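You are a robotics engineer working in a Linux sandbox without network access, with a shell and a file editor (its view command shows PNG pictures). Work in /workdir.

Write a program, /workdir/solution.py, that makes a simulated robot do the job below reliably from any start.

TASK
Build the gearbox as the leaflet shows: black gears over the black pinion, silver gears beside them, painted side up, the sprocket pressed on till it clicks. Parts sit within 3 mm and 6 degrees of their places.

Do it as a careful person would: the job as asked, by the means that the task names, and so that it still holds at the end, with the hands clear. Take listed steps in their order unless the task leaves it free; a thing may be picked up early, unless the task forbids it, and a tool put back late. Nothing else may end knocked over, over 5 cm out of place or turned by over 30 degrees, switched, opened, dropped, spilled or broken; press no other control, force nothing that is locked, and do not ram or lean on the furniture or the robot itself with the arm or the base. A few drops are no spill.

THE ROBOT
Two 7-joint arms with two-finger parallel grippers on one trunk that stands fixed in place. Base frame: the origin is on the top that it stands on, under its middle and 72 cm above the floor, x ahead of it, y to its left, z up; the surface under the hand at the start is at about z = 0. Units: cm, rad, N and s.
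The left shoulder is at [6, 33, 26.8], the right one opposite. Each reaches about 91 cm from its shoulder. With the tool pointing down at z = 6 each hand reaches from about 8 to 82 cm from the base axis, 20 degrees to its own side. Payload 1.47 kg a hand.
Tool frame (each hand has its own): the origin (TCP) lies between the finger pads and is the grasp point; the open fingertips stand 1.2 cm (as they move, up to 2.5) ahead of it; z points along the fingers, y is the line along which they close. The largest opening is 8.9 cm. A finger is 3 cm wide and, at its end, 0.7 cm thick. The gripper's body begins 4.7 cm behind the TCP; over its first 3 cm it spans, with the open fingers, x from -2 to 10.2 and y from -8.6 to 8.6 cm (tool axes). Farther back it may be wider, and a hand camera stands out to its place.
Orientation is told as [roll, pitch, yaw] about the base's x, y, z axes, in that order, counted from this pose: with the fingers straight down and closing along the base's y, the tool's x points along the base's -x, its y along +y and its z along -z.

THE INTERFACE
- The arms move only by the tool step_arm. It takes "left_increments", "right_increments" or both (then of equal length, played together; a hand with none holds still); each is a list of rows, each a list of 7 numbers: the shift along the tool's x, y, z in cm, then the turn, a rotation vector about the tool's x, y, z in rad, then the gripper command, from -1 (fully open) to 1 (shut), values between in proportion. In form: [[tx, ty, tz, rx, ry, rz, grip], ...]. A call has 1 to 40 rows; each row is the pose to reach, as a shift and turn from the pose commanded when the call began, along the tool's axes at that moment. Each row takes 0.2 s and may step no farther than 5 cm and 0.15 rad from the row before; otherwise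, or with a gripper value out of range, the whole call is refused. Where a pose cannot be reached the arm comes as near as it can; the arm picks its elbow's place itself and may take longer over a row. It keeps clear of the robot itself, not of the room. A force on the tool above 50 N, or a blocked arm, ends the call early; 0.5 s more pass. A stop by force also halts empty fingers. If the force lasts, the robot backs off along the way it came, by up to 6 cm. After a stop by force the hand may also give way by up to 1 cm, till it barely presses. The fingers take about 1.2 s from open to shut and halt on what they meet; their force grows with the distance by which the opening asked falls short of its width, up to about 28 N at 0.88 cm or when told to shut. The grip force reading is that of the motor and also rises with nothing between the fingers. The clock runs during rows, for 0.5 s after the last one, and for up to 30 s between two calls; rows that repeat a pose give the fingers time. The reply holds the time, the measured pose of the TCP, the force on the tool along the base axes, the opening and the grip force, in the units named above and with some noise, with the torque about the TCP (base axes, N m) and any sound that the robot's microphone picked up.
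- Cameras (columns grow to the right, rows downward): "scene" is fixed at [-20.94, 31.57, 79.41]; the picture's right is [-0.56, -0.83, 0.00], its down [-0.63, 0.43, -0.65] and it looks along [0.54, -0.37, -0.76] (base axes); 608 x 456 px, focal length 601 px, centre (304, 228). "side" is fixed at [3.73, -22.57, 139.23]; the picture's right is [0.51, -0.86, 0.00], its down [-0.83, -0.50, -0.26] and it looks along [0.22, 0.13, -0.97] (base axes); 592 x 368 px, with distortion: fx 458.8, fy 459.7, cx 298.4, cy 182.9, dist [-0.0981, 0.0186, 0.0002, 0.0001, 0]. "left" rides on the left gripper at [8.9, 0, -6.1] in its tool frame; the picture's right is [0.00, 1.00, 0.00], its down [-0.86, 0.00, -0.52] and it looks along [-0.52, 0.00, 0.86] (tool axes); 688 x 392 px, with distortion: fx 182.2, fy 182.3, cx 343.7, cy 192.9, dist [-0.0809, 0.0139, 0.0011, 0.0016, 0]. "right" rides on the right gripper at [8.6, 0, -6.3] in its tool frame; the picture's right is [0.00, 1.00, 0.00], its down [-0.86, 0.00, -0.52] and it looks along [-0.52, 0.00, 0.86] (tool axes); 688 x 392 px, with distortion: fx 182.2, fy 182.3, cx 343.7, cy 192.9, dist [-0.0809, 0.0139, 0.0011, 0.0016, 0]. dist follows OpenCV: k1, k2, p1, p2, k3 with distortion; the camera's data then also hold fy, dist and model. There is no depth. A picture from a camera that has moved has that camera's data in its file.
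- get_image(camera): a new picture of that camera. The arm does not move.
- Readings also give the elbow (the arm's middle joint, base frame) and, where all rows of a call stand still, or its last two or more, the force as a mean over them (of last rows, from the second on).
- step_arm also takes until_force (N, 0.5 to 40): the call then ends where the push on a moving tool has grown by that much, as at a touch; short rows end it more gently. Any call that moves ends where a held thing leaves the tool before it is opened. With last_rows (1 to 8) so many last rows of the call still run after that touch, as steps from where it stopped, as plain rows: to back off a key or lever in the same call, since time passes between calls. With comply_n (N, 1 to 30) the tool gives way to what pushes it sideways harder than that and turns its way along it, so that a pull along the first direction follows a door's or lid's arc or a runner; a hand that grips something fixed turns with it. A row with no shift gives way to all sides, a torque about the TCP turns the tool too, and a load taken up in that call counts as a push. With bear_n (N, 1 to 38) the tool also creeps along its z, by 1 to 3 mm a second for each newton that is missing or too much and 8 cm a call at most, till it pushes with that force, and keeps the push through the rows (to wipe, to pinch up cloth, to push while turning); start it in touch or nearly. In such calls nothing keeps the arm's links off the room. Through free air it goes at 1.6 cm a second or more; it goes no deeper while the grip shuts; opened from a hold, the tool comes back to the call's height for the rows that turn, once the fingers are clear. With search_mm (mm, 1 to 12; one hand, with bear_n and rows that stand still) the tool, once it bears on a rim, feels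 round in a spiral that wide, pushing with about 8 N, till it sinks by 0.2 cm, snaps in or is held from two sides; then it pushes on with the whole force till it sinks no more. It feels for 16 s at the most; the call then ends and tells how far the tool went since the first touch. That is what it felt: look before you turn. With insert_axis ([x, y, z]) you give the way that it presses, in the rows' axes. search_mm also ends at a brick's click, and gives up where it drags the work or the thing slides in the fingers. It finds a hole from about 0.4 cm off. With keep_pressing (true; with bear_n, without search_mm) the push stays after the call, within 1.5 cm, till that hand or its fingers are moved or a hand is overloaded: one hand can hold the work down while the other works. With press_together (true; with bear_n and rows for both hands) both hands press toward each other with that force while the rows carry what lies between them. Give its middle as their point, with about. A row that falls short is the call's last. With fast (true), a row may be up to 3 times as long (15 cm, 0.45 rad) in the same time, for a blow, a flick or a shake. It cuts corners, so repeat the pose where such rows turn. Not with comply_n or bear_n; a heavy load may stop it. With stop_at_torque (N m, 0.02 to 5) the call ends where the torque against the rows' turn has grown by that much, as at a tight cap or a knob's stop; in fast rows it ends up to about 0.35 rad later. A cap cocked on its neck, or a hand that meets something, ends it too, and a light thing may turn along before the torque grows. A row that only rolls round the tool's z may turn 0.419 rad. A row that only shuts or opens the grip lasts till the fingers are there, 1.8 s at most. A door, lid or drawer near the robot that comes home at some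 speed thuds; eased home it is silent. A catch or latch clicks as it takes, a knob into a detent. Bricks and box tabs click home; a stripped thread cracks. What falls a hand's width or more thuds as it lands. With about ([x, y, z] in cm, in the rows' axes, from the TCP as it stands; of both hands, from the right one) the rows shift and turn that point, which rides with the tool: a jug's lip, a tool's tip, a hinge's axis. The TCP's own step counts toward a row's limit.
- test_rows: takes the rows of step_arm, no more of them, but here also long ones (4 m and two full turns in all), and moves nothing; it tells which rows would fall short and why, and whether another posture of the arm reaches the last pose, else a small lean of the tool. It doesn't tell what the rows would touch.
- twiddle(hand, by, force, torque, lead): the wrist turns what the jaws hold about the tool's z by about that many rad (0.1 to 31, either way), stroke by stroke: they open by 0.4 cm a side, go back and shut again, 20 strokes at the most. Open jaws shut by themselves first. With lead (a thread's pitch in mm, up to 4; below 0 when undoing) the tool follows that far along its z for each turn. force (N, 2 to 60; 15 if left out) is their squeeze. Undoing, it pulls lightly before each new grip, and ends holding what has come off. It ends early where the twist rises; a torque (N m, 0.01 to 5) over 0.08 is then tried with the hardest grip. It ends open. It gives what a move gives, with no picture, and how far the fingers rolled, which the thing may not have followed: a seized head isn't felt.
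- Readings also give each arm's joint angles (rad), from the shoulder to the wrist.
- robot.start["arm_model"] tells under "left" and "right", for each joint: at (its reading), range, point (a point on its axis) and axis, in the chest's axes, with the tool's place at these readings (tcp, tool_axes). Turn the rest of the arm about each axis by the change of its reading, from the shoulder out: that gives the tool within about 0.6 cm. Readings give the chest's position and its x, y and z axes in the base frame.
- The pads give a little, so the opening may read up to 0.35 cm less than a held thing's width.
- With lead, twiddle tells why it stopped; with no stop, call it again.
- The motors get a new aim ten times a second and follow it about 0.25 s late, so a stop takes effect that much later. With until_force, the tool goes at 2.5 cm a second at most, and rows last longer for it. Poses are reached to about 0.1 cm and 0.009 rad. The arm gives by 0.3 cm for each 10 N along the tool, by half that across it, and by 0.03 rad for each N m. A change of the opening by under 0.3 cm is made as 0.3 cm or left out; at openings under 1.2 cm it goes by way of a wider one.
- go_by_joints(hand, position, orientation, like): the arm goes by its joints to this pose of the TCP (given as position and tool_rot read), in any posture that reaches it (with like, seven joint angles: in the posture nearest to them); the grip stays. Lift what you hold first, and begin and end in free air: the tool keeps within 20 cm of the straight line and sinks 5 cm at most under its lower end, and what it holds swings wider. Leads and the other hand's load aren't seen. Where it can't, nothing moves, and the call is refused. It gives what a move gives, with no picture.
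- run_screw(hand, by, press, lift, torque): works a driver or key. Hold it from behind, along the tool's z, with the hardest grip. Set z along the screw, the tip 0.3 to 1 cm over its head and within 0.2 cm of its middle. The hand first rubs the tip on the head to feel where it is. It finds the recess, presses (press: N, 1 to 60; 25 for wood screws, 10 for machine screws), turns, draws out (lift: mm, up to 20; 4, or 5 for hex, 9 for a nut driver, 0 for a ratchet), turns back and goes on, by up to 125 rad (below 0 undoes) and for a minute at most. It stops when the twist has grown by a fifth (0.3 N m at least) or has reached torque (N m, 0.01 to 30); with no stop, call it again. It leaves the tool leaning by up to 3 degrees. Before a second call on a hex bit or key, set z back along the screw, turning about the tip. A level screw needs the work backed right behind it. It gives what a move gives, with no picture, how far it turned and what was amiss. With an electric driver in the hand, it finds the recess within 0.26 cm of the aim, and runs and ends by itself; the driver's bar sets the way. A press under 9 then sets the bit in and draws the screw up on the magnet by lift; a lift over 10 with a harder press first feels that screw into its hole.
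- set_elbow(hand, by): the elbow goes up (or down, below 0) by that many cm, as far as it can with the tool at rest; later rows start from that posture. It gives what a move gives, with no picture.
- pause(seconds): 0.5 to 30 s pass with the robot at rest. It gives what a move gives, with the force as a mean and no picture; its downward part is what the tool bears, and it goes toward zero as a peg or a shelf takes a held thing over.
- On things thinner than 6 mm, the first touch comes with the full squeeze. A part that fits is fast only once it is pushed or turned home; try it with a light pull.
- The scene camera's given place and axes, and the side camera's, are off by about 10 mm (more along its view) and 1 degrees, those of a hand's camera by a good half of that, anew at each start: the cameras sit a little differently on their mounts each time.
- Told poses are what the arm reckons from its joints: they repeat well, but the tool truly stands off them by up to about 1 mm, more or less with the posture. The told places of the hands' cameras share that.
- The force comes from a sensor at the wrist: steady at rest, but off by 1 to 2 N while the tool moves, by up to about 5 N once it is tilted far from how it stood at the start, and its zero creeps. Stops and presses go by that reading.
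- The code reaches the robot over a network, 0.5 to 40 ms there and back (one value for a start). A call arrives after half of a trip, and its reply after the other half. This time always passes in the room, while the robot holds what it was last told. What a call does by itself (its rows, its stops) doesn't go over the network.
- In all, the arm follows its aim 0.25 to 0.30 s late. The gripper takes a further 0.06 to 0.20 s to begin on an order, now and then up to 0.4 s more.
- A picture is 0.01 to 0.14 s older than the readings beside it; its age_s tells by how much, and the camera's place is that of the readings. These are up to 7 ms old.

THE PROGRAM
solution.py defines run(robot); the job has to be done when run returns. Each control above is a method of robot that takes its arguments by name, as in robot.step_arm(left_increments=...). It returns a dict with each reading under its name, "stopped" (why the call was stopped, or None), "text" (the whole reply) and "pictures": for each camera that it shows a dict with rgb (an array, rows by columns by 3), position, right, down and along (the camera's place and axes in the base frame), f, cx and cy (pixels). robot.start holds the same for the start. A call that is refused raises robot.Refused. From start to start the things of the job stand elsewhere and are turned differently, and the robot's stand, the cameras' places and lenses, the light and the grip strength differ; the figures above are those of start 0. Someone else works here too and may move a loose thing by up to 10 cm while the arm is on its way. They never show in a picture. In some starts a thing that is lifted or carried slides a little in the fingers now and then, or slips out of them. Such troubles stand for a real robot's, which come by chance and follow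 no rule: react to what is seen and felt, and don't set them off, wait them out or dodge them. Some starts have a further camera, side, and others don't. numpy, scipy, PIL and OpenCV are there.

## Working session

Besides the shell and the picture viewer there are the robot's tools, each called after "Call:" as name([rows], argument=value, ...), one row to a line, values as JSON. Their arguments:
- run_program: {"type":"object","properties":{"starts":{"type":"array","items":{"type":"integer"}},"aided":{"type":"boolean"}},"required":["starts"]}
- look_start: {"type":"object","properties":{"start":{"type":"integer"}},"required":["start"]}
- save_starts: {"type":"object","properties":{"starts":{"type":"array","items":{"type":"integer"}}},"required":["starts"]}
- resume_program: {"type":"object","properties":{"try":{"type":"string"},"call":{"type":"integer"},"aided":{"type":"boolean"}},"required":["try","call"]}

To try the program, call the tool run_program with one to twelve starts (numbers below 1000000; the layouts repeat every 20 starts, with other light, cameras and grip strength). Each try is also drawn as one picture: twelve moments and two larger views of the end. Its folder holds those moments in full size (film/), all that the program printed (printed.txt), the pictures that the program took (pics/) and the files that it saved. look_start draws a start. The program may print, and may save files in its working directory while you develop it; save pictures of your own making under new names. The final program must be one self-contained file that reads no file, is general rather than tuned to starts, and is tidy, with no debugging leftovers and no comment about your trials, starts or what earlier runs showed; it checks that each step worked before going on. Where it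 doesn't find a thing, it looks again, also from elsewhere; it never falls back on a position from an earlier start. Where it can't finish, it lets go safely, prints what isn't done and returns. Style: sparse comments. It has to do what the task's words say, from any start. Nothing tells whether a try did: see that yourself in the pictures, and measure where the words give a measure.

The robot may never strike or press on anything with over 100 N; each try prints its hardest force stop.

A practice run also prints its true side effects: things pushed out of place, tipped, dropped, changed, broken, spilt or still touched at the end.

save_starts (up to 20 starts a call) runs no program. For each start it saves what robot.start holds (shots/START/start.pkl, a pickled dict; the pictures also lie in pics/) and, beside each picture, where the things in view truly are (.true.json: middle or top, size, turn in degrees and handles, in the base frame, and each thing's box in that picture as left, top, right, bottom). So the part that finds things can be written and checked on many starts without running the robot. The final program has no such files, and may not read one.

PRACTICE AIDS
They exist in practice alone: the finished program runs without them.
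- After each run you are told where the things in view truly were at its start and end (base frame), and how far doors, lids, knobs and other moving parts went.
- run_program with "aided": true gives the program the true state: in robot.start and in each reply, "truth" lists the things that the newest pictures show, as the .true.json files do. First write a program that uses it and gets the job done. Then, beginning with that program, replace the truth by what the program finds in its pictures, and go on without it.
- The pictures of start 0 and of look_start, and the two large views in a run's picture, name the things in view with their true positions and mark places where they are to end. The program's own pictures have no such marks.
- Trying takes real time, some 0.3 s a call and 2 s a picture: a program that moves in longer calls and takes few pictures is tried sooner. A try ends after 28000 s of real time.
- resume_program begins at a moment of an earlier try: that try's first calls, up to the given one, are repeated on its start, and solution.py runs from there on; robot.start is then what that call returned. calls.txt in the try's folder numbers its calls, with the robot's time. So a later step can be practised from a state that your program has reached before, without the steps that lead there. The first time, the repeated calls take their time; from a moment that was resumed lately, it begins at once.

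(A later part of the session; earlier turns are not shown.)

Call:
run_program(starts=[104,106,111,114,117], aided=true)

```text
start 104: the program ran to its end; ended at 1049 s after 633 calls; force stops 0; side effects: none; picture: runs/038_start104/film.png
truly, at the start (base frame, cm): pinion shaft middle [44.0, 10.0, 6.6], turned -90.0 degrees; plain shaft middle [44.0, 4.0, 7.3], turned -90.0 degrees; red ringed silver gear middle [17.9, 29.4, 0.7], turned 29.0 degrees; yellow ringed silver gear middle [29.5, 20.8, 2.2], turned -100.0 degrees; yellow ringed black gear middle [20.2, 21.2, 1.6], turned -83.0 degrees; blue ringed silver gear middle [33.6, 28.2, 2.2], turned -139.0 degrees; blue ringed black gear middle [32.5, -20.6, 2.2], turned -90.0 degrees; green ringed silver gear middle [34.1, -12.7, 2.2], turned 154.0 degrees; green ringed black gear middle [42.7, 22.6, 2.2], turned -11.0 degrees; bronze spacer middle [53.7, 29.2, 0.4], turned -147.0 degrees; dowel pin middle [24.0, -12.8, 3.0], turned -90.0 degrees; ball bearing middle [27.7, -26.7, 2.0], turned 65.0 degrees; bronze spacer middle [27.3, 30.6, 1.9], turned 41.0 degrees; dowel pin middle [24.0, -17.0, 3.0], turned -90.0 degrees; ball bearing middle [20.2, -30.7, 1.3], turned -64.0 degrees; shift drum middle [44.0, -2.5, 6.8], turned -90.0 degrees
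truly, at the end (base frame, cm): pinion shaft middle [28.6, 7.2, 7.2], turned -91.0 degrees; plain shaft middle [28.6, 3.0, 7.9], turned -91.0 degrees; red ringed silver gear middle [28.6, 3.0, 5.2], turned -104.0 degrees; yellow ringed silver gear middle [28.6, 3.0, 6.6], turned -132.0 degrees; yellow ringed black gear middle [28.6, 7.2, 6.6], turned 56.0 degrees; blue ringed silver gear middle [28.6, 3.0, 8.0], turned 176.0 degrees; blue ringed black gear middle [28.6, 7.2, 8.0], turned -75.0 degrees; green ringed silver gear middle [28.6, 3.0, 9.4], turned 139.0 degrees; green ringed black gear middle [28.6, 7.2, 9.4], turned -41.0 degrees; bronze spacer middle [28.6, 3.0, 10.5], turned 138.0 degrees; dowel pin middle [28.6, 11.2, 11.0], turned -75.0 degrees; ball bearing middle [28.6, 7.2, 11.7], turned 80.0 degrees; bronze spacer middle [28.6, 7.2, 10.5], turned 10.0 degrees; dowel pin middle [28.6, -5.2, 11.0], turned -60.0 degrees; ball bearing middle [28.6, 3.0, 11.7], turned 3.0 degrees; shift drum middle [28.6, -2.0, 7.4], turned -90.0 degrees
built 18 sim 1049.3 real 1703 calls 633 views 115

start 106: the program ran to its end; ended at 953 s after 553 calls; force stops 0; side effects: none; picture: runs/038_start106/film.png
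truly, at the start (base frame, cm): pinion shaft middle [44.0, -5.0, 6.6], turned -90.0 degrees; plain shaft middle [44.0, -11.0, 7.3], turned -90.0 degrees; red ringed silver gear middle [16.9, 17.8, 0.7], turned 20.0 degrees; yellow ringed silver gear middle [32.0, 7.3, 2.2], turned 165.0 degrees; yellow ringed black gear middle [21.3, 7.8, 2.2], turned 25.0 degrees; blue ringed silver gear middle [32.2, 18.1, 2.2], turned 27.0 degrees; blue ringed black gear middle [35.7, -36.2, 2.2], turned -137.0 degrees; green ringed silver gear middle [30.2, -29.6, 2.2], turned 97.0 degrees; green ringed black gear middle [46.0, 11.7, 2.2], turned 46.0 degrees; bronze spacer middle [50.0, 2.7, 1.9], turned 167.0 degrees; dowel pin middle [24.0, -27.8, 3.0], turned -90.0 degrees; ball bearing middle [21.2, -38.9, 2.0], turned -94.0 degrees; bronze spacer middle [49.4, -17.5, 1.9], turned 81.0 degrees; dowel pin middle [24.0, -32.0, 3.0], turned -90.0 degrees; ball bearing middle [40.0, -22.4, 2.0], turned -24.0 degrees; shift drum middle [44.0, -17.5, 6.8], turned -90.0 degrees
truly, at the end (base frame, cm): pinion shaft middle [28.5, -7.8, 7.2], turned -77.0 degrees; plain shaft middle [28.5, -12.0, 7.9], turned -76.0 degrees; red ringed silver gear middle [28.5, -12.0, 5.2], turned -62.0 degrees; yellow ringed silver gear middle [28.5, -12.0, 6.6], turned 146.0 degrees; yellow ringed black gear middle [28.5, -7.8, 6.6], turned 11.0 degrees; blue ringed silver gear middle [28.5, -12.0, 8.0], turned 13.0 degrees; blue ringed black gear middle [28.4, -7.8, 8.0], turned -78.0 degrees; green ringed silver gear middle [28.5, -12.0, 9.4], turned 173.0 degrees; green ringed black gear middle [28.5, -7.7, 9.4], turned 32.0 degrees; bronze spacer middle [28.5, -7.8, 10.5], turned -132.0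 degrees; ball bearing middle [28.5, -12.0, 11.7], turned 26.0 degrees; bronze spacer middle [28.5, -12.0, 10.5], turned 168.0 degrees; dowel pin middle [28.5, -20.2, 11.0], turned -58.0 degrees; ball bearing middle [28.4, -7.8, 11.7], turned 50.0 degrees; shift drum middle [28.5, -17.0, 7.4], turned -90.0 degrees; bearing plate middle [28.5, -12.0, 11.4], turned -90.0 degrees
built 18 sim 953.1 real 1676 calls 553 views 100

start 111: the program ran to its end; ended at 944 s after 548 calls; force stops 0; side effects: none; picture: runs/038_start111/film.png
truly, at the start (base frame, cm): pinion shaft middle [44.0, 10.0, 6.6], turned -90.0 degrees; plain shaft middle [44.0, 4.0, 7.3], turned -90.0 degrees; red ringed silver gear middle [19.6, 33.5, 1.7], turned 165.0 degrees; yellow ringed silver gear middle [33.5, 20.5, 2.2], turned -90.0 degrees; yellow ringed black gear middle [22.6, 18.2, 2.2], turned -81.0 degrees; blue ringed silver gear middle [36.0, 30.4, 2.2], turned 158.0 degrees; blue ringed black gear middle [28.2, -19.8, 2.2], turned -120.0 degrees; green ringed silver gear middle [36.3, -15.3, 2.2], turned -8.0 degrees; green ringed black gear middle [42.7, 26.0, 2.2], turned -90.0 degrees; bronze spacer middle [48.3, 15.0, 1.9], turned -140.0 degrees; dowel pin middle [24.0, -12.8, 3.0], turned -90.0 degrees; ball bearing middle [18.5, -22.4, 0.5], turned 67.0 degrees; bronze spacer middle [26.0, 29.3, 1.9], turned -32.0 degrees; dowel pin middle [24.0, -17.0, 3.0], turned -90.0 degrees; ball bearing middle [44.2, -7.7, 2.0], turned 109.0 degrees; shift drum middle [44.0, -2.5, 6.8], turned -90.0 degrees
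truly, at the end (base frame, cm): pinion shaft middle [28.5, 7.2, 7.2], turned -90.0 degrees; plain shaft middle [28.5, 3.0, 7.9], turned -91.0 degrees; red ringed silver gear middle [28.5, 3.0, 5.2], turned 78.0 degrees; yellow ringed silver gear middle [28.5, 3.0, 6.6], turned -103.0 degrees; yellow ringed black gear middle [28.5, 7.2, 6.6], turned -56.0 degrees; blue ringed silver gear middle [28.5, 3.0, 8.0], turned 113.0 degrees; blue ringed black gear middle [28.5, 7.2, 8.0], turned -180.0 degrees; green ringed silver gear middle [28.5, 3.0, 9.4], turned 82.0 degrees; green ringed black gear middle [28.5, 7.2, 9.4], turned -121.0 degrees; bronze spacer middle [28.5, 7.2, 10.5], turned -110.0 degrees; dowel pin middle [28.5, 11.2, 11.0], turned -104.0 degrees; ball bearing middle [28.5, 3.0, 11.7], turned -24.0 degrees; bronze spacer middle [28.5, 3.0, 10.5], turned -61.0 degrees; dowel pin middle [28.5, -5.2, 11.0], turned -106.0 degrees; ball bearing middle [28.5, 7.2, 11.7], turned 109.0 degrees; shift drum middle [28.5, -2.0, 7.4], turned -76.0 degrees
278 yellow black gear: it is no longer where it was
built 18 sim 943.7 real 1486 calls 548 views 104

start 114: the program ran to its end; ended at 931 s after 546 calls; force stops 0; side effects: none; picture: runs/038_start114/film.png
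truly, at the start (base frame, cm): pinion shaft middle [44.0, 5.0, 6.6], turned -90.0 degrees; plain shaft middle [44.0, -1.0, 7.3], turned -90.0 degrees; red ringed silver gear middle [27.4, 27.3, 2.2], turned 114.0 degrees; yellow ringed silver gear middle [35.6, 16.3, 2.2], turned -7.0 degrees; yellow ringed black gear middle [18.4, 8.8, 0.7], turned -6.0 degrees; blue ringed silver gear middle [34.5, 24.5, 2.2], turned -90.0 degrees; blue ringed black gear middle [29.1, -25.0, 2.2], turned -88.0 degrees; green ringed silver gear middle [28.9, -17.9, 2.2], turned 62.0 degrees; green ringed black gear middle [42.7, 23.5, 2.2], turned -22.0 degrees; bronze spacer middle [53.0, -2.4, 1.1], turned -90.0 degrees; dowel pin middle [24.0, -17.8, 3.0], turned -90.0 degrees; ball bearing middle [20.3, -27.4, 1.4], turned 16.0 degrees; bronze spacer middle [42.0, 31.9, 1.9], turned 89.0 degrees; dowel pin middle [24.0, -22.0, 3.0], turned -90.0 degrees; ball bearing middle [39.8, -12.7, 2.0], turned -6.0 degrees; shift drum middle [44.0, -7.5, 6.8], turned -90.0 degrees
truly, at the end (base frame, cm): pinion shaft middle [28.5, 2.2, 7.2], turned -90.0 degrees; plain shaft middle [28.5, -2.0, 7.9], turned -90.0 degrees; red ringed silver gear middle [28.5, -2.0, 5.2], turned 83.0 degrees; yellow ringed silver gear middle [28.5, -2.0, 6.6], turned -23.0 degrees; yellow ringed black gear middle [28.6, 2.2, 6.6], turned -101.0 degrees; blue ringed silver gear middle [28.5, -2.0, 8.0], turned -120.0 degrees; blue ringed black gear middle [28.5, 2.2, 8.0], turned -133.0 degrees; green ringed silver gear middle [28.5, -2.0, 9.4], turned 2.0 degrees; green ringed black gear middle [28.6, 2.2, 9.4], turned -52.0 degrees; bronze spacer middle [28.6, -2.0, 10.5], turned 154.0 degrees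; ball bearing middle [28.5, -2.0, 11.7], turned 146.0 degrees; bronze spacer middle [28.6, 2.2, 10.5], turned 59.0 degrees; dowel pin middle [28.5, -10.2, 11.0], turned -58.0 degrees; ball bearing middle [28.5, 2.2, 11.7], turned -21.0 degrees; shift drum middle [28.5, -7.0, 7.4], turned -90.0 degrees; bearing plate middle [28.5, -2.0, 11.4], turned -90.0 degrees
built 18 sim 931.3 real 1502 calls 546 views 105

start 117: the program ran to its end; ended at 913 s after 535 calls; force stops 1, the hardest at 50 N; side effects: none; picture: runs/038_start117/film.png
truly, at the start (base frame, cm): pinion shaft middle [44.0, 5.0, 6.6], turned -90.0 degrees; plain shaft middle [44.0, -1.0, 7.3], turned -90.0 degrees; red ringed silver gear middle [24.9, 24.9, 2.2], turned -95.0 degrees; yellow ringed silver gear middle [27.4, 15.7, 2.2], turned -126.0 degrees; yellow ringed black gear middle [15.0, 10.4, 0.7], turned 13.0 degrees; blue ringed silver gear middle [36.4, 24.2, 2.2], turned 10.0 degrees; blue ringed black gear middle [32.5, -25.6, 2.2], turned -90.0 degrees; green ringed silver gear middle [28.3, -19.3, 2.2], turned 167.0 degrees; green ringed black gear middle [42.7, 21.0, 2.2], turned -90.0 degrees; bronze spacer middle [48.0, 7.7, 1.9], turned 10.0 degrees; dowel pin middle [24.0, -17.8, 3.0], turned -90.0 degrees; ball bearing middle [49.3, -27.1, 2.0], turned 64.0 degrees; bronze spacer middle [18.5, 21.4, 0.4], turned -11.0 degrees; dowel pin middle [24.0, -22.0, 3.0], turned -90.0 degrees; ball bearing middle [39.4, -12.8, 2.0], turned 36.0 degrees; shift drum middle [44.0, -7.5, 6.8], turned -90.0 degrees
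truly, at the end (base frame, cm): pinion shaft middle [28.5, 2.2, 7.2], turned -90.0 degrees; plain shaft middle [28.5, -2.0, 7.9], turned -90.0 degrees; red ringed silver gear middle [28.5, -2.0, 5.2], turned -124.0 degrees; yellow ringed silver gear middle [28.5, -2.0, 6.6], turned -148.0 degrees; yellow ringed black gear middle [28.5, 2.2, 6.6], turned -16.0 degrees; blue ringed silver gear middle [28.5, -2.0, 8.0], turned -19.0 degrees; blue ringed black gear middle [28.5, 2.2, 8.0], turned -60.0 degrees; green ringed silver gear middle [28.5, -2.0, 9.4], turned -103.0 degrees; green ringed black gear middle [28.5, 2.2, 9.4], turned -121.0 degrees; bronze spacer middle [28.5, 2.2, 10.5], turned 70.0 degrees; ball bearing middle [28.5, 2.2, 11.7], turned 19.0 degrees; bronze spacer middle [28.5, -2.0, 10.5], turned 76.0 degrees; dowel pin middle [28.5, -10.2, 11.0], turned -59.0 degrees; ball bearing middle [28.5, -2.0, 11.7], turned 126.0 degrees; shift drum middle [28.5, -7.0, 7.4], turned -90.0 degrees; bearing plate middle [28.5, -2.0, 11.4], turned -90.0 degrees
835 bearing: the right arm was stopped: stopped in row 1 (right hand): the force on the tool passed its limit at 50 N (the readings are from after the stop); the commanded pose is now the measured one
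built 18 sim 912.6 real 1583 calls 535 views 95
```

```bash
cd /workdir; for d in runs/038_*; do echo $d $(awk '/ post /{printf "| post %s:",$4; p=1; next} p&&/ thread /{printf " %s",$8; next} / press /{p=0}' $d/notes.txt) $(grep -E " sprocket [0-9]" $d/notes.txt | cut -d' ' -f3-) probes $(grep -c " thread " $d/notes.txt); done; grep -B12 -A8 "!! bearing" runs/038_start117/notes.txt | grep -v " text " | cut -c1-110; grep -h " press " runs/038_*/notes.txt | tr -d '[]' | awk '{m=sqrt($5*$5+$6*$6+$7*$7); if(m>42) printf "%s:%.0f(z%.0f) ",$4,m,$7}'
```

```text
runs/038_start104 | post 9.43: 9.28| post 9.34: 9.14 sprocket 10.58 True probes 26
runs/038_start106 | post 9.42: 9.27| post 9.37: 9.19 sprocket 10.62 True inspect sprocket 0.10 0.37 probes 27
runs/038_start111 | post 9.40: 9.19| post 9.41: 9.22 sprocket 10.45 True inspect sprocket 0.10 0.31 probes 18
runs/038_start114 | post 9.46: 9.27| post 9.40: 9.27 sprocket 10.52 True probes 18
runs/038_start117 | post 9.46: 9.24| post 9.37: 9.17 sprocket 10.52 True inspect sprocket 0.10 0.33 probes 25
807 v89 case [28.40 -2.02 1.48] -0.00 0.85 0.77
807 v89 held [-0.08 0.00 2.81] fit [0.00 0.07 0.17] 0.59
813 v89 thread [0.00 0.00] [0.11 0.01] 10.49 True [1.20 -0.20 1.10]
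822 v89 first touch 0.76
824 v89 press 8 [-0.90 -1.40 7.20] 0.37 15.33 1.97
825 v89 press 16 [0.30 -1.70 11.40] 0.70 15.24 1.97
827 v89 press 24 [0.80 0.00 14.10] 0.99 15.01 2.00
829 v89 press 30 [1.30 0.70 17.20] 1.13 14.62 2.00
831 v89 press 35 [-0.80 -1.80 27.10] 1.62 14.59 2.05
832 v89 press 39 [-2.30 -2.30 36.00] 2.15 14.59 2.08
835 v89 press 41 [-3.60 -2.10 38.50] 2.38 14.59 1.76
835 v89 !! bearing: the right arm was stopped: stopped in row 1 (right hand): the force on the tool passed its
840 v89 RESET right [0.487, 0.003, 0.215, 1.773, -0.005, 1.365, -0.742]
850 v89 first touch 0.04
851 v89 press 8 [-1.40 -1.30 7.70] 0.38 14.62 2.05
853 v89 press 16 [-1.60 -0.70 14.20] 0.77 14.61 2.05
855 v89 press 24 [-3.90 -2.10 21.70] 1.24 14.62 1.73
857 v89 press 30 [-4.10 -1.60 28.30] 1.64 14.62 1.73
858 v89 press 35 [-4.20 -1.20 34.80] 1.96 14.62 1.73
860 v89 press 39 [-3.90 -1.30 38.30] 2.16 14.62 1.73
41:42(z42) 41:42(z42) 
```

```bash
cd /workdir && ls && wc -l src/*.py && grep -n "def press" -A70 src/*.py | head -150
```

```text
__pycache__
dev.py
explore_lib.py
final.py
final_v1.py
geo.py
hooks.py
lib2.py
mos.py
pics
py
runs
shots
sol.py
solution.py
src
src_ctx6
start0
t.py
tmp
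   42 src/a_head.py
  135 src/b_view.py
  106 src/c_shapes.py
  178 src/d_match.py
  285 src/e_find.py
  207 src/f_arm.py
  178 src/g_grasp.py
  517 src/h_job.py
 1648 total
src/f_arm.py:189:    def press(self, forces, done=lambda: False):
src/f_arm.py-190-        """Pushes straight down in steps of force, steering against the arm's give so that the work does not slide.
src/f_arm.py-191-
src/f_arm.py-192-        Returns the height that the tool got down to.
src/f_arm.py-193-        """
src/f_arm.py-194-        spot, aim = self.place[:2], self.aim[0].copy()
src/f_arm.py-195-        out, zero = unit(spot - self.base[:2]), self.force.copy()
src/f_arm.py-196-        for wanted in forces:
src/f_arm.py-197-            felt = self.force - zero
src/f_arm.py-198-            lack = min(wanted - felt[2], 11)
src/f_arm.py-199-            aim[:2] += 0.4 * (spot - self.place[:2]) + 0.02 * felt[:2] - 0.016 * out * lack
src/f_arm.py-200-            aim[2] -= lack / 21
src/f_arm.py-201-            self.go(aim, step=0.15, hold=2, loaded=True)
src/f_arm.py-202-            note("press", wanted, self.force - zero, self.place[2] - aim[2], self.place[2], self.opening)
src/f_arm.py-203-            if done():
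src/f_arm.py-204-                break
src/f_arm.py-205-        depth = self.place[2]
src/f_arm.py-206-        self.go(np.r_[spot, depth], step=0.4, loaded=True)
src/f_arm.py-207-        return depth
```

```bash
cd /workdir && cat src/h_job.py
```

```text
# ---------------------------------------------------------------- the job

# In the leaflet's order: the part, its place along the case's axis, and the height of its foot in the case.
STEPS = [("pinion shaft", PINION_AT, 1.0), ("plain shaft", 0.0, 1.0), ("red silver gear", 0.0, 3.0),
         *[(f"{paint} {body} gear", along, foot) for paint, foot in (("yellow", 4.4), ("blue", 5.8), ("green", 7.2))
           for body, along in (("black", PINION_AT), ("silver", 0.0))],
         ("spacer", PINION_AT, 8.6), ("spacer", 0.0, 8.6), *[("dowel", along, 8.4) for along in POSTS_AT],
         ("shift drum", DRUM_AT, 1.0), ("bridge", 0.0, 9.4), ("bearing", PINION_AT, 9.7), ("bearing", 0.0, 9.7),
         ("sprocket", 0.0, 10.6)]
# Where the right hand looks from (x, y, yaw in degrees); the left hand mirrors it.
SURVEY = [(25, -18, 0), (23, -43, -90), (42, -40, -90), (30, -28, -90), (42, -16, -90), (26, -4, -90), (40, 8, -90),
          (44, -4, -180), (22, -12, -180), (44, -28, -180), (31, -44, -180)]
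TABLE = ((2.0, -58.0), (60.0, 58.0))
PRESS = [8, 16, 24, 30, 35, 39, 41, 41]
PROBES = [np.zeros(3)] + [radius * heading(angle) for radius, count in ((0.12, 6), (0.21, 9), (0.3, 11))
                          for angle in np.arange(count) * 2 * np.pi / count]


class Absent(Trouble):
    """A part is not in its seat."""


class Lost(Trouble):
    """A part is nowhere to be seen."""


class Job:
    def __init__(self, robot):
        self.arms = [Arm(robot, hand) for hand in HANDS]
        self.arm = self.held = self.bias = self.case = self.board = None
        self.loose, self.built, self.fixtures, self.racks, self.hints, self.first_views = [], [], [], [], [], []
        self.last_seen, self.clicked, self.setbacks = {}, False, 0

    def use(self, arm):
        for other in self.arms:
            if other is not arm:
                other.park()
        if abs(arm.joints[0]) > 2.2 or abs(arm.joints[2]) > 2.1:
            arm.reset()
        self.arm = arm

    # ------------------------------------------------------------ looking

    def sweep(self, arm, shift=0.0):
        self.use(arm)
        arm.set_opening(8.8)
        views = []
        for x, y, yaw in SURVEY:
            arm.travel(np.array([x + shift, -arm.side * (y + shift)]), tool_axes(-arm.side * np.radians(yaw)))
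            views.append(arm.look())
        return views

    def survey(self, shift):
        """Calibrates both cameras and finds the board and all that is on and round it."""
        self.first_views = []
        for arm in self.arms:
            views = self.sweep(arm, shift)
            calibrate(arm.mount, views)
            arm.gain = wood_gain(views)
            for view in views:
                view.gain = arm.gain
            self.first_views += views
        finder = Finder(self.first_views, *TABLE)
        things = finder.find(["case"] + [name for name, _, _ in STEPS])
        if not any(thing.name == "case" for thing in things):
            raise Trouble("the case is not found")
        self.board, self.hints, self.fixtures = finder.board, finder.hints, fixtures(things)
        self.case = next(thing for thing in things if thing.name == "case")
        self.loose = [thing for thing in things if thing is not self.case]
        self.racks = [thing.pose[0][:2] for thing in things if thing.name in RACKED]

    def begin(self):
        for shift in (0.0, 2.0, -2.0):
            try:
                self.survey(shift)
                return
            except Trouble as trouble:
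                print(f"survey: {trouble}")
                self.let_go(isinstance(trouble, Stuck))
        raise Trouble("the work is not found")

    def seated(self, name, along, foot):
        place, axes = self.case.pose
        return Thing(name, (place + axes @ [along, 0, foot], axes))

    def known(self):
        return [self.case] + self.loose + [self.seated(*step) for step in self.built]

    def missing(self, name):
        return sum(thing.name == name for thing in self.known()) < sum(step[0] == name for step in STEPS)

    def room(self, without=None):
        return Room(self.board, self.fixtures + [b for t in self.known() if t is not without for b in blocks_of(t)])

    def stands(self, arm, spot):
        """Poses from which an arm sees a spot, in the order of its wrist's twist."""
        axes = np.array([tool_axes(yaw) for yaw in np.arange(12) * np.pi / 6])
        places = np.r_[spot[:2], TRAVEL_Z] - 3 * axes[:, :, 0]
        places[:, 0] = np.clip(places[:, 0], 18, self.board.middle[0] + 13 - 6 * np.maximum(axes[:, 0, 0], 0))
        out = (places - arm.base) * [1, 1, 0]
        places += unit(out) * np.maximum(23 - np.linalg.norm(out, axis=1, keepdims=True), 0)
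        poses = [pose for pose, strain in zip(zip(places, axes), arm.strain(places, axes)) if strain < 3]
        return sorted(poses, key=lambda pose: arm.polar(*pose)[3])

    def look_round(self, spot):
        """Pictures of a spot from three sides."""
        arm = max(self.arms, key=lambda arm: len(self.stands(arm, spot)) + 1.5 * (arm is self.arm))
        self.use(arm)
        arm.set_opening(8.8)
        poses, views = self.stands(arm, spot)[::-1 if arm.joints[6] > 0 else 1], []
        for choice in np.array_split(np.arange(len(poses)), 3):
            pose = next((poses[i] for i in np.roll(choice, -(len(choice) // 2)) if arm.can_reach(*poses[i])), None)
            if pose:
                arm.travel(*pose)
                views.append(arm.look())
        return views

    def finder(self, views, low, high):
        return Finder(views, low, high, self.room(), self.known(), self.racks, self.first_views)

    def search_near(self, name, spot):
        found = self.finder(self.look_round(spot), spot[:2] - 16, spot[:2] + 16).find([name])
        self.loose += found
        return bool(found)

    def search_hints(self, name):
        return any(self.search_near(name, hint.middle) for hint in [h for h in self.hints if h.name == name][:2])

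    def search(self, name):
        """Looks for a part round where it was last, then all over the table."""
        if self.setbacks % 4 < 3:
            if self.search_near(name, self.last_seen[name]) if name in self.last_seen else self.search_hints(name):
                return
        views = [view for arm in self.arms for view in self.sweep(arm, np.random.uniform(-2, 2))]
        self.loose = []
        finder = self.finder(views, *TABLE)
        self.loose, self.hints = finder.find([step[0] for step in STEPS[len(self.built):]]), finder.hints
        if self.missing(name) and not self.search_hints(name):
            raise Lost("it is not found")

    def locate_case(self, view):
        """Measures the case anew; returns how far it has moved."""
        shape, (place, axes) = SHAPES["lugs"], self.case.pose
        lugs = verify("lugs", [view], self.case.pose, 0.6, anywhere=True)
        if lugs.score < 0.35:
            plan = Plan([view], place[:2] - 24, place[:2] + 24, CASE_RIM)
            sightings = [verify("lugs", [view], (np.r_[spot, place[2]], turned), 0.6, anywhere=True)
                         for turned in (turn(angle * UP) @ axes for angle in span(0.6, 0.04))
                         for spot, _ in plan.peaks(plan.likeness(shape, turned), 2)]
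            lugs = max(sightings + [lugs], key=lambda thing: thing.score)
        pose, explained = refine(shape, [view], lugs.pose, np.eye(3), [UP])
        note("case", pose[0], turn_vector(pose[1])[2] - np.pi / 2, lugs.score, explained)
        if explained < 0.3:
            raise Trouble("the case is not found again")
        self.case.pose = pose
        return np.linalg.norm(pose[0] - place) + 8 * np.linalg.norm(pose[1][:, 0] - axes[:, 0])

    # ------------------------------------------------------------ handling

    def choose(self, name):
        """The part of this name that is easiest to take, and how."""
        things = [thing for thing in self.loose if thing.name == name]
        options = [(grasp.cost + 0.6 * (grasp.arm is not self.arm) + np.random.uniform(0, self.setbacks), thing, grasp)
                   for thing in things for square in (True, False)
                   for grasp in plan_grasps(thing, self.room(thing), self.arms, square)
                   if name != "bridge" or self.can_turn_bridge(thing, grasp)]
        refused = []
        for _, thing, grasp in sorted(options, key=lambda option: option[0]):
            if len(refused) < 30 and not any(map(grasp.resembles, refused)):
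                self.use(grasp.arm)
                if grasp.arm.can_reach(grasp.place, grasp.axes):
                    note("grasp", name, thing.middle, np.degrees(thing.tilt), grasp.arm.hand, grasp.cost, grasp.place,
                         grasp.arm.polar(grasp.place, grasp.axes), grasp.square)
                    return thing, grasp
                refused.append(grasp)
        self.forget(things[0])
        raise Stuck("no way to take it is found")

    def can_turn_bridge(self, bridge, grasp):
        place, axes = self.case.pose
        return grasp.arm.strain(place[None] + 14 * UP, (axes @ bridge.pose[1].T @ grasp.axes)[None])[0] < np.inf

    def forget(self, thing):
        self.loose.remove(thing)
        self.last_seen[thing.name] = thing.middle

    def last_look(self, thing):
        """The part's pose as the hand over it sees it."""
        view = self.arm.look()
        if clarity(view, thing.shape, thing.pose) < 0.25:
            return thing.pose
        seen = verify(thing.name, [view], thing.pose, 0.9)
        if seen.score < 0.25:
            raise Trouble("it is no longer where it was")
        oblong = thing.name == "bridge" or thing.name in SHAFTS and thing.tilt > 1
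        note("last look", seen.pose[0] - thing.pose[0], seen.score)
        return refine(thing.shape, [view], seen.pose, np.eye(3)[:2], [UP] if oblong else [])[0]

    def pick(self, thing, grasp):
        arm, (width, _, _, tips) = grasp.arm, grasp.grip
        self.forget(thing)
        arm.set_opening(width + SPARE)
        arm.travel(grasp.place, grasp.axes)
        above = max(2.0, thing.points[:, 2].max() + 3.6 - grasp.place[2])
        if arm.to_height(grasp.place[2] + above, step=2.0, touch=10):
            raise Trouble("the hand met something on its way down")
        arm.blend(10)
        pose = self.last_look(thing)
        change = pose[1] @ thing.pose[1].T
        place = pose[0] + change @ (grasp.place - thing.pose[0])
        arm.go(place + above * UP, change @ grasp.axes)
        # A lying dowel is so thin that the fingertips have to go right down to the ground.
        sink = 0.5 if thing.name == "dowel" and thing.tilt > 1.4 else 0.0
        if arm.go(place - sink * UP, step=0.2 if sink else 0.4, touch=5):
            if arm.place[2] > place[2] + 0.35:
                raise Trouble("the fingers met something beside it")
            note("touched", arm.place - place, arm.force)
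            arm.to_height(arm.place[2] + (0.05 if sink else 0.12))
        arm.work_fingers(0.0)
        note("grip", arm.opening, arm.force, arm.place - place)
        if not -0.35 - 0.12 * width * (not grasp.square) < arm.opening - width < 0.3:
            raise Trouble("the fingers did not close on it as they should")
        arm.least_opening = arm.opening - 0.35
        foot, frame = (pose[0] - arm.place) @ arm.axes, arm.axes.T @ pose[1]
        gripped = (foot + tips * frame[:, 2]) * [1, 0, 1]
        if thing.name != "bridge":
            frame = turn(np.cross(frame[:, 2], unit(frame[:, 2] * [1, 0, 1]))) @ frame
        self.held = Thing(thing.name, (gripped - tips * frame[:, 2], frame))
        self.bias = self.held_shift(arm.look())
        arm.to_height(arm.aim[0][2] + 2.4, step=0.6, loaded=True)

    def carried(self, place, axes):
        """The held part, were the tool at this pose."""
        return Thing(self.held.name, (place + axes @ self.held.pose[0], axes @ self.held.pose[1]))

    def carrying_height(self, axes):
        return max(TRAVEL_Z, 15.0 - self.carried(np.zeros(3), axes).points[:, 2].min())

    def release(self, spare=SPARE):
        arm = self.arm
        self.last_seen[self.held.name] = self.carried(arm.place, arm.axes).middle
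        self.held = None
        arm.work_fingers(arm.opening + spare)
        arm.to_height(arm.aim[0][2] + 2.0, step=0.7, loaded=True)

    def set_down(self):
        """Lays the held part on a free spot of the board, as nearly upright as the room allows."""
        arm, room, axis = self.arm, self.room(), self.held.pose[1][:, 2]
        spots, merit = room.free_spots(30)
        leans = wrap(np.arctan2(axis[0], -axis[2]) + np.arange(48) * np.pi / 24)
        options = lattice(range(len(spots)), np.arange(8) * np.pi / 4, np.unique(leans.clip(LEAST_LEAN, MOST_LEAN)))
        which = np.int32(options[:, 0])
        axes = np.array([tool_axes(yaw, (0, lean, 0)) for _, yaw, lean in options])
        points = np.einsum("nij,mj->nmi", axes, self.held.points[::3])
        wanted = spots[which] - np.c_[points.mean(1)[:, :2], points[..., 2].min(1)]
        places, cost = room.fit_hand(wanted, axes, arm.opening)
        cost += (room.strain(arm, places, axes) + settling(self.held.name, (axes @ axis)[:, 2], (places - wanted)[:, 2])
                 + 20 * (room.gaps(places[:, None] + points, (1,))[0] < -0.1) - 2 * merit[which]
                 + 3 * abs(options[:, 2]) + 0.03 * np.linalg.norm(places - arm.place, axis=1))
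        arm.to_height(max(self.carrying_height(arm.axes), arm.aim[0][2]))
        for _ in range(30):
            best = cost.argmin()
            if cost[best] < np.inf and arm.can_reach(places[best], axes[best]):
                break
            cost += 1.5 * (options[:, 1] == options[best, 1]) * (np.linalg.norm(places - places[best], axis=1) < 8)
            cost[best] = np.inf
        else:
            raise Stuck("no place to lay it down is found")
        note("set down", places[best], np.degrees(options[best, 1:]), "tilt",
             np.degrees(np.arccos(np.clip((axes[best] @ axis)[2], -1, 1))), "drop", (places - wanted)[best, 2], cost[best])
        arm.travel(places[best], axes[best], max(self.carrying_height(axes[best]), arm.aim[0][2]))
        if not arm.to_height(places[best, 2] + 2.0, step=2.0, touch=6):
            arm.to_height(places[best, 2] - 0.8, step=0.2, touch=3)
        self.release()

    def held_shift(self, view, most_slide=0.0):
        """How far the held part seems to sit from where it is thought to be, along the tool's axes."""
        thing, axes = self.carried(view.tcp, view.tool_axes), view.tool_axes
        # The bridge's tapered sides can drive it lengthwise through the fingers.
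        lengthwise, directions = ([0, -0.5, 0.5], axes.T) if thing.name == "bridge" else ([0], axes.T[1:])
        fits = [refine(thing.shape, [view], (thing.pose[0] + axes @ start, thing.pose[1]), directions)
                for start in lattice(lengthwise, [0], np.arange(0, most_slide + 0.1, 0.4))]
        pose = max(fits, key=lambda fit: fit[1] + 0.15 * (fit is fits[0]))[0]
        note("held", self.held.pose[0], "fit", (pose[0] - thing.pose[0]) @ axes, fits[0][1])
        return (pose[0] - thing.pose[0]) @ axes

    def measure_held(self, view):
        """Corrects the held part's place by a picture: between the fingers, and where it has slid."""
        (place, frame), offsets = self.held.pose, self.arm.held_offsets
        if self.held.name == "dowel":
            # The fingers hide most of a dowel; it sits between them as the other parts did.
            self.held.pose = np.array([place[0], np.median(offsets or [0.0]), place[2]]), frame
            return
        x, y, z = self.held_shift(view, 3.2 if self.held.name in SHAFTS else 0.0) - self.bias * UP
        self.held.pose = place + [x * (abs(x) > 0.25), y, z * (z > 0.18)], frame
        offsets.append(self.held.pose[0][1])

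    def working_axes(self):
        """The tool's axes over the case: fingers down, closing across the row of shafts."""
        place, frame = self.case.pose
        return min((frame @ tool_axes(yaw) for yaw in (0, np.pi)),
                   key=lambda axes: abs(self.arm.polar(place, axes)[3] - 2.4))

    def tool_for(self, along, foot):
        """The tool's pose that holds the part upright with its foot at a place in the case."""
        place, frame = self.case.pose
        if self.held.name == "bridge":
            axes = frame @ self.held.pose[1].T
        else:
            axes = self.working_axes()
            axes = turn(np.cross(axes @ self.held.pose[1][:, 2], UP)) @ axes
        return place + frame @ [along, 0, foot] - axes @ self.held.pose[0], axes

    def foot_height(self):
        return self.carried(self.arm.place, self.arm.axes).pose[0][2] - self.case.pose[0][2]

    def bring(self, along, mouth):
        """Carries the part to just over its seat, measuring the case and the part on the way."""
        arm = self.arm
        for _ in range(3):
            place, axes = self.tool_for(along, mouth + 1.2)
            height = max(self.carrying_height(axes), place[2])
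            arm.travel(place, axes, height)
            view = arm.look()
            if self.locate_case(view) < 1.0:
                break
        self.measure_held(view)
        if height > place[2] + 3:
            place, axes = self.tool_for(along, mouth + 1.2)
            arm.go(np.r_[place[:2], height], axes)
            if arm.go(place, step=2.0, touch=8):
                raise Trouble("it met something over its seat")
            arm.blend(10)
            view = arm.look()
            self.locate_case(view)
            self.measure_held(view)
        arm.go(*self.tool_for(along, mouth + 0.5), step=1.0)

    def thread(self, along, goal, enough, force):
        """Lowers the part toward the goal till it is below enough; where it is stopped, tries round about.

        Returns whether it touched.
        """
        arm = self.arm
        for probe in PROBES:
            place, axes = self.tool_for(along, goal)
            arm.go(np.r_[(place + probe)[:2], arm.aim[0][2]], axes, step=0.5)
            touched = arm.go(place + probe, step=0.2, touch=force)
            note("thread", probe[:2], (arm.place - place)[:2], self.foot_height(), touched, arm.force)
            if not touched or self.foot_height() < enough:
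                return touched
            arm.to_height(arm.place[2] + 0.35, step=0.5)
        raise Trouble("it does not go into its seat")

    def feel_post(self, along):
        """The height of a post's top, as the held dowel feels it beside the hole."""
        arm, (place, axes) = self.arm, self.tool_for(along, 8.8)
        place = place + 0.65 * axes[:, 1]
        arm.go(np.r_[place[:2], arm.aim[0][2]], axes, step=0.5)
        if not arm.go(place, step=0.2, touch=2):
            raise Trouble("its post is not felt")
        height = self.foot_height()
        note("post", height, arm.force)
        arm.to_height(arm.place[2] + 0.4, step=0.5)
        return height

    def insert(self, name, along, home):
        """Puts the held part into its seat, as far as it goes while held."""
        arm, shaft_top = self.arm, 10.4 if along == PINION_AT else 11.8
        self.bring(along, 2.7 if name in SHAFTS else 9.4 if name == "dowel" else shaft_top)
        if name in SHAFTS:
            self.thread(along, home - 0.3, home + 0.9, 7)
        elif name == "dowel":
            if not self.thread(along, 8.6, self.feel_post(along) - 0.12, 2):
                raise Trouble("its tight hole is not felt")
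            arm.press([4, 7, 8])
        elif name == "bearing":
            self.thread(along, home + 0.1, 10.3 if along else 10.8, 4)
        elif name == "sprocket":
            self.thread(along, home, 11.2, 8)
            arm.press(PRESS, self.hear_click)
            note("sprocket", self.foot_height(), self.clicked)
        else:
            palm_clear = 12.3 - 4.7 - self.held.pose[0][2]
            self.thread(along, max(home - 0.2, palm_clear), max(home + 0.5, 9.6), 7)
        self.release()

    def hear_click(self):
        self.clicked |= any(line.startswith("heard") and ("snap" in line or "click" in line)
                            for line in self.arm.text.splitlines())
        return self.clicked

    def push_home(self, name, along, home, forces):
        """Presses on a part's top with the fingertips; returns how far it still stands above its place."""
        arm, spread = self.arm, 0.0 if name == "dowel" else 1.7 if name in ("spacer", "sprocket") else 2.0
        top = self.seated(name, along, home).pose[0] + (SHAPES[name].height + finger_reach(spread)) * UP
        axes = self.working_axes()
        if np.linalg.norm(arm.aim[0][:2] - top[:2]) > 2:
            arm.travel(top, axes)
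        arm.go(np.r_[top[:2], max(arm.aim[0][2], top[2] + 2.2)], axes, step=1.0)
        arm.work_fingers(spread)
        if not arm.go(top - 0.35 * UP, step=0.15, touch=2):
            raise Absent("the fingertips do not feel it in its seat")
        note("first touch", arm.place[2] - top[2])
        rise = arm.press(forces, lambda: name == "sprocket" and self.hear_click()) - top[2]
        note("pressed", rise, arm.place - top)
        arm.to_height(top[2] + 2.5, step=1.0, loaded=True)
        return rise

    def inspect(self, name, along, home):
        """Looks at a seat from the side; returns how far the part stands above its place, or None if it is missing."""
        arm, rises = self.arm, np.arange(-0.3, 1.0 if name in RACKED else 12.0 - home, 0.05)
        for aside in (6, -5):
            across = self.case.pose[1][:, 1] * np.sign(self.case.pose[1][0, 1])
            arm.travel(self.seated(name, along, home).pose[0] + aside * across, self.working_axes(), TRAVEL_Z + 1)
            view = arm.look()
            self.locate_case(view)
            thing = self.seated(name, along, home)
            scores = scan(thing.shape, [view], thing.pose, rises[:, None] * UP)
            note("inspect", name, rises[scores.argmax()], scores.max())
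            if scores.max() > (0.16 if name in SHAFTS else 0.28):
                return rises[scores.argmax()]
        return None

    def finish(self, name, along, home):
        """Presses a part home where it needs that, and makes sure that it is there."""
        if name == "dowel":
            if all(self.push_home(name, along, home, PRESS) > 0.15 for _ in range(2)):
                raise Trouble("it does not go home")
            return
        if name == "bearing" or name == "sprocket" and not self.clicked:
            self.push_home(name, along, home, PRESS)
        for _ in range(3):
            rise = self.inspect(name, along, home)
            if name == "sprocket" and self.clicked:
                return
            if rise is None:
                raise Absent("it is not seen in its seat")
            if rise < 0.25 or name in SHAFTS:
                return
            self.push_home(name, along, home, PRESS if name in ("bearing", "sprocket") else [5, 10, 15])
        raise Trouble("it does not go home")

    def let_go(self, stuck):
        """Ends a failed attempt with an empty hand, clear of the work."""
        arm = self.arm
        for _ in range(3):
            try:
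                if self.held and not arm.least_opening:
                    self.last_seen[self.held.name], self.held = self.carried(arm.place, arm.axes).middle, None
                if not self.held and arm.grip > 0.99 and arm.opening > 0.3:
                    arm.work_fingers(arm.opening + SPARE)
                if stuck:
                    arm.reset()
                if self.held:
                    self.set_down()
                if arm.aim[0][2] < TRAVEL_Z:
                    arm.to_height(TRAVEL_Z, step=2.0)
                return
            except Trouble as trouble:
                print(f"While letting go: {trouble}")
                stuck = isinstance(trouble, Stuck)
        if self.held:
            arm.to_height(2.0, step=0.4, touch=3)
            self.release()

    def lost_at_seat(self, name, along, home):
        """Whether the part left the hand right over its seat."""
        seat = self.seated(name, along, home).pose[0]
        return name in self.last_seen and np.linalg.norm((self.last_seen[name] - seat)[:2]) < 1.0

    def install(self, name, along, home):
        self.last_seen.pop(name, None)
        at_seat, searches = False, 0
        for self.setbacks in range(10):
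            try:
                if not at_seat:
                    self.fetch(name)
                    self.insert(name, along, home)
                self.finish(name, along, home)
                self.built.append((name, along, home))
                return
            except Trouble as trouble:
                print(f"{name}: {trouble}")
                self.let_go(isinstance(trouble, Stuck))
                at_seat = self.lost_at_seat(name, along, home) and not isinstance(trouble, Absent)
                searches += isinstance(trouble, Lost)
                if searches == 4:
                    break
        raise Trouble(f"the {name} could not be fitted")

    def fetch(self, name):
        """Takes a part squarely, after laying it down anew where it cannot be taken so."""
        for _ in range(5):
            if self.missing(name):
                self.search(name)
            thing, grasp = self.choose(name)
            self.pick(thing, grasp)
            if grasp.square:
                return
            self.set_down()
        raise Trouble("it does not come to lie level")


def run(robot):
    job = Job(robot)
    try:
        job.begin()
        for step in STEPS:
            job.install(*step)
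    except Trouble as trouble:
        print(f"Stopped: {trouble}. Not done:", ", ".join(step[0] for step in STEPS[len(job.built):]))
    for arm in job.arms:
        with suppress(Trouble):
            arm.park()
```

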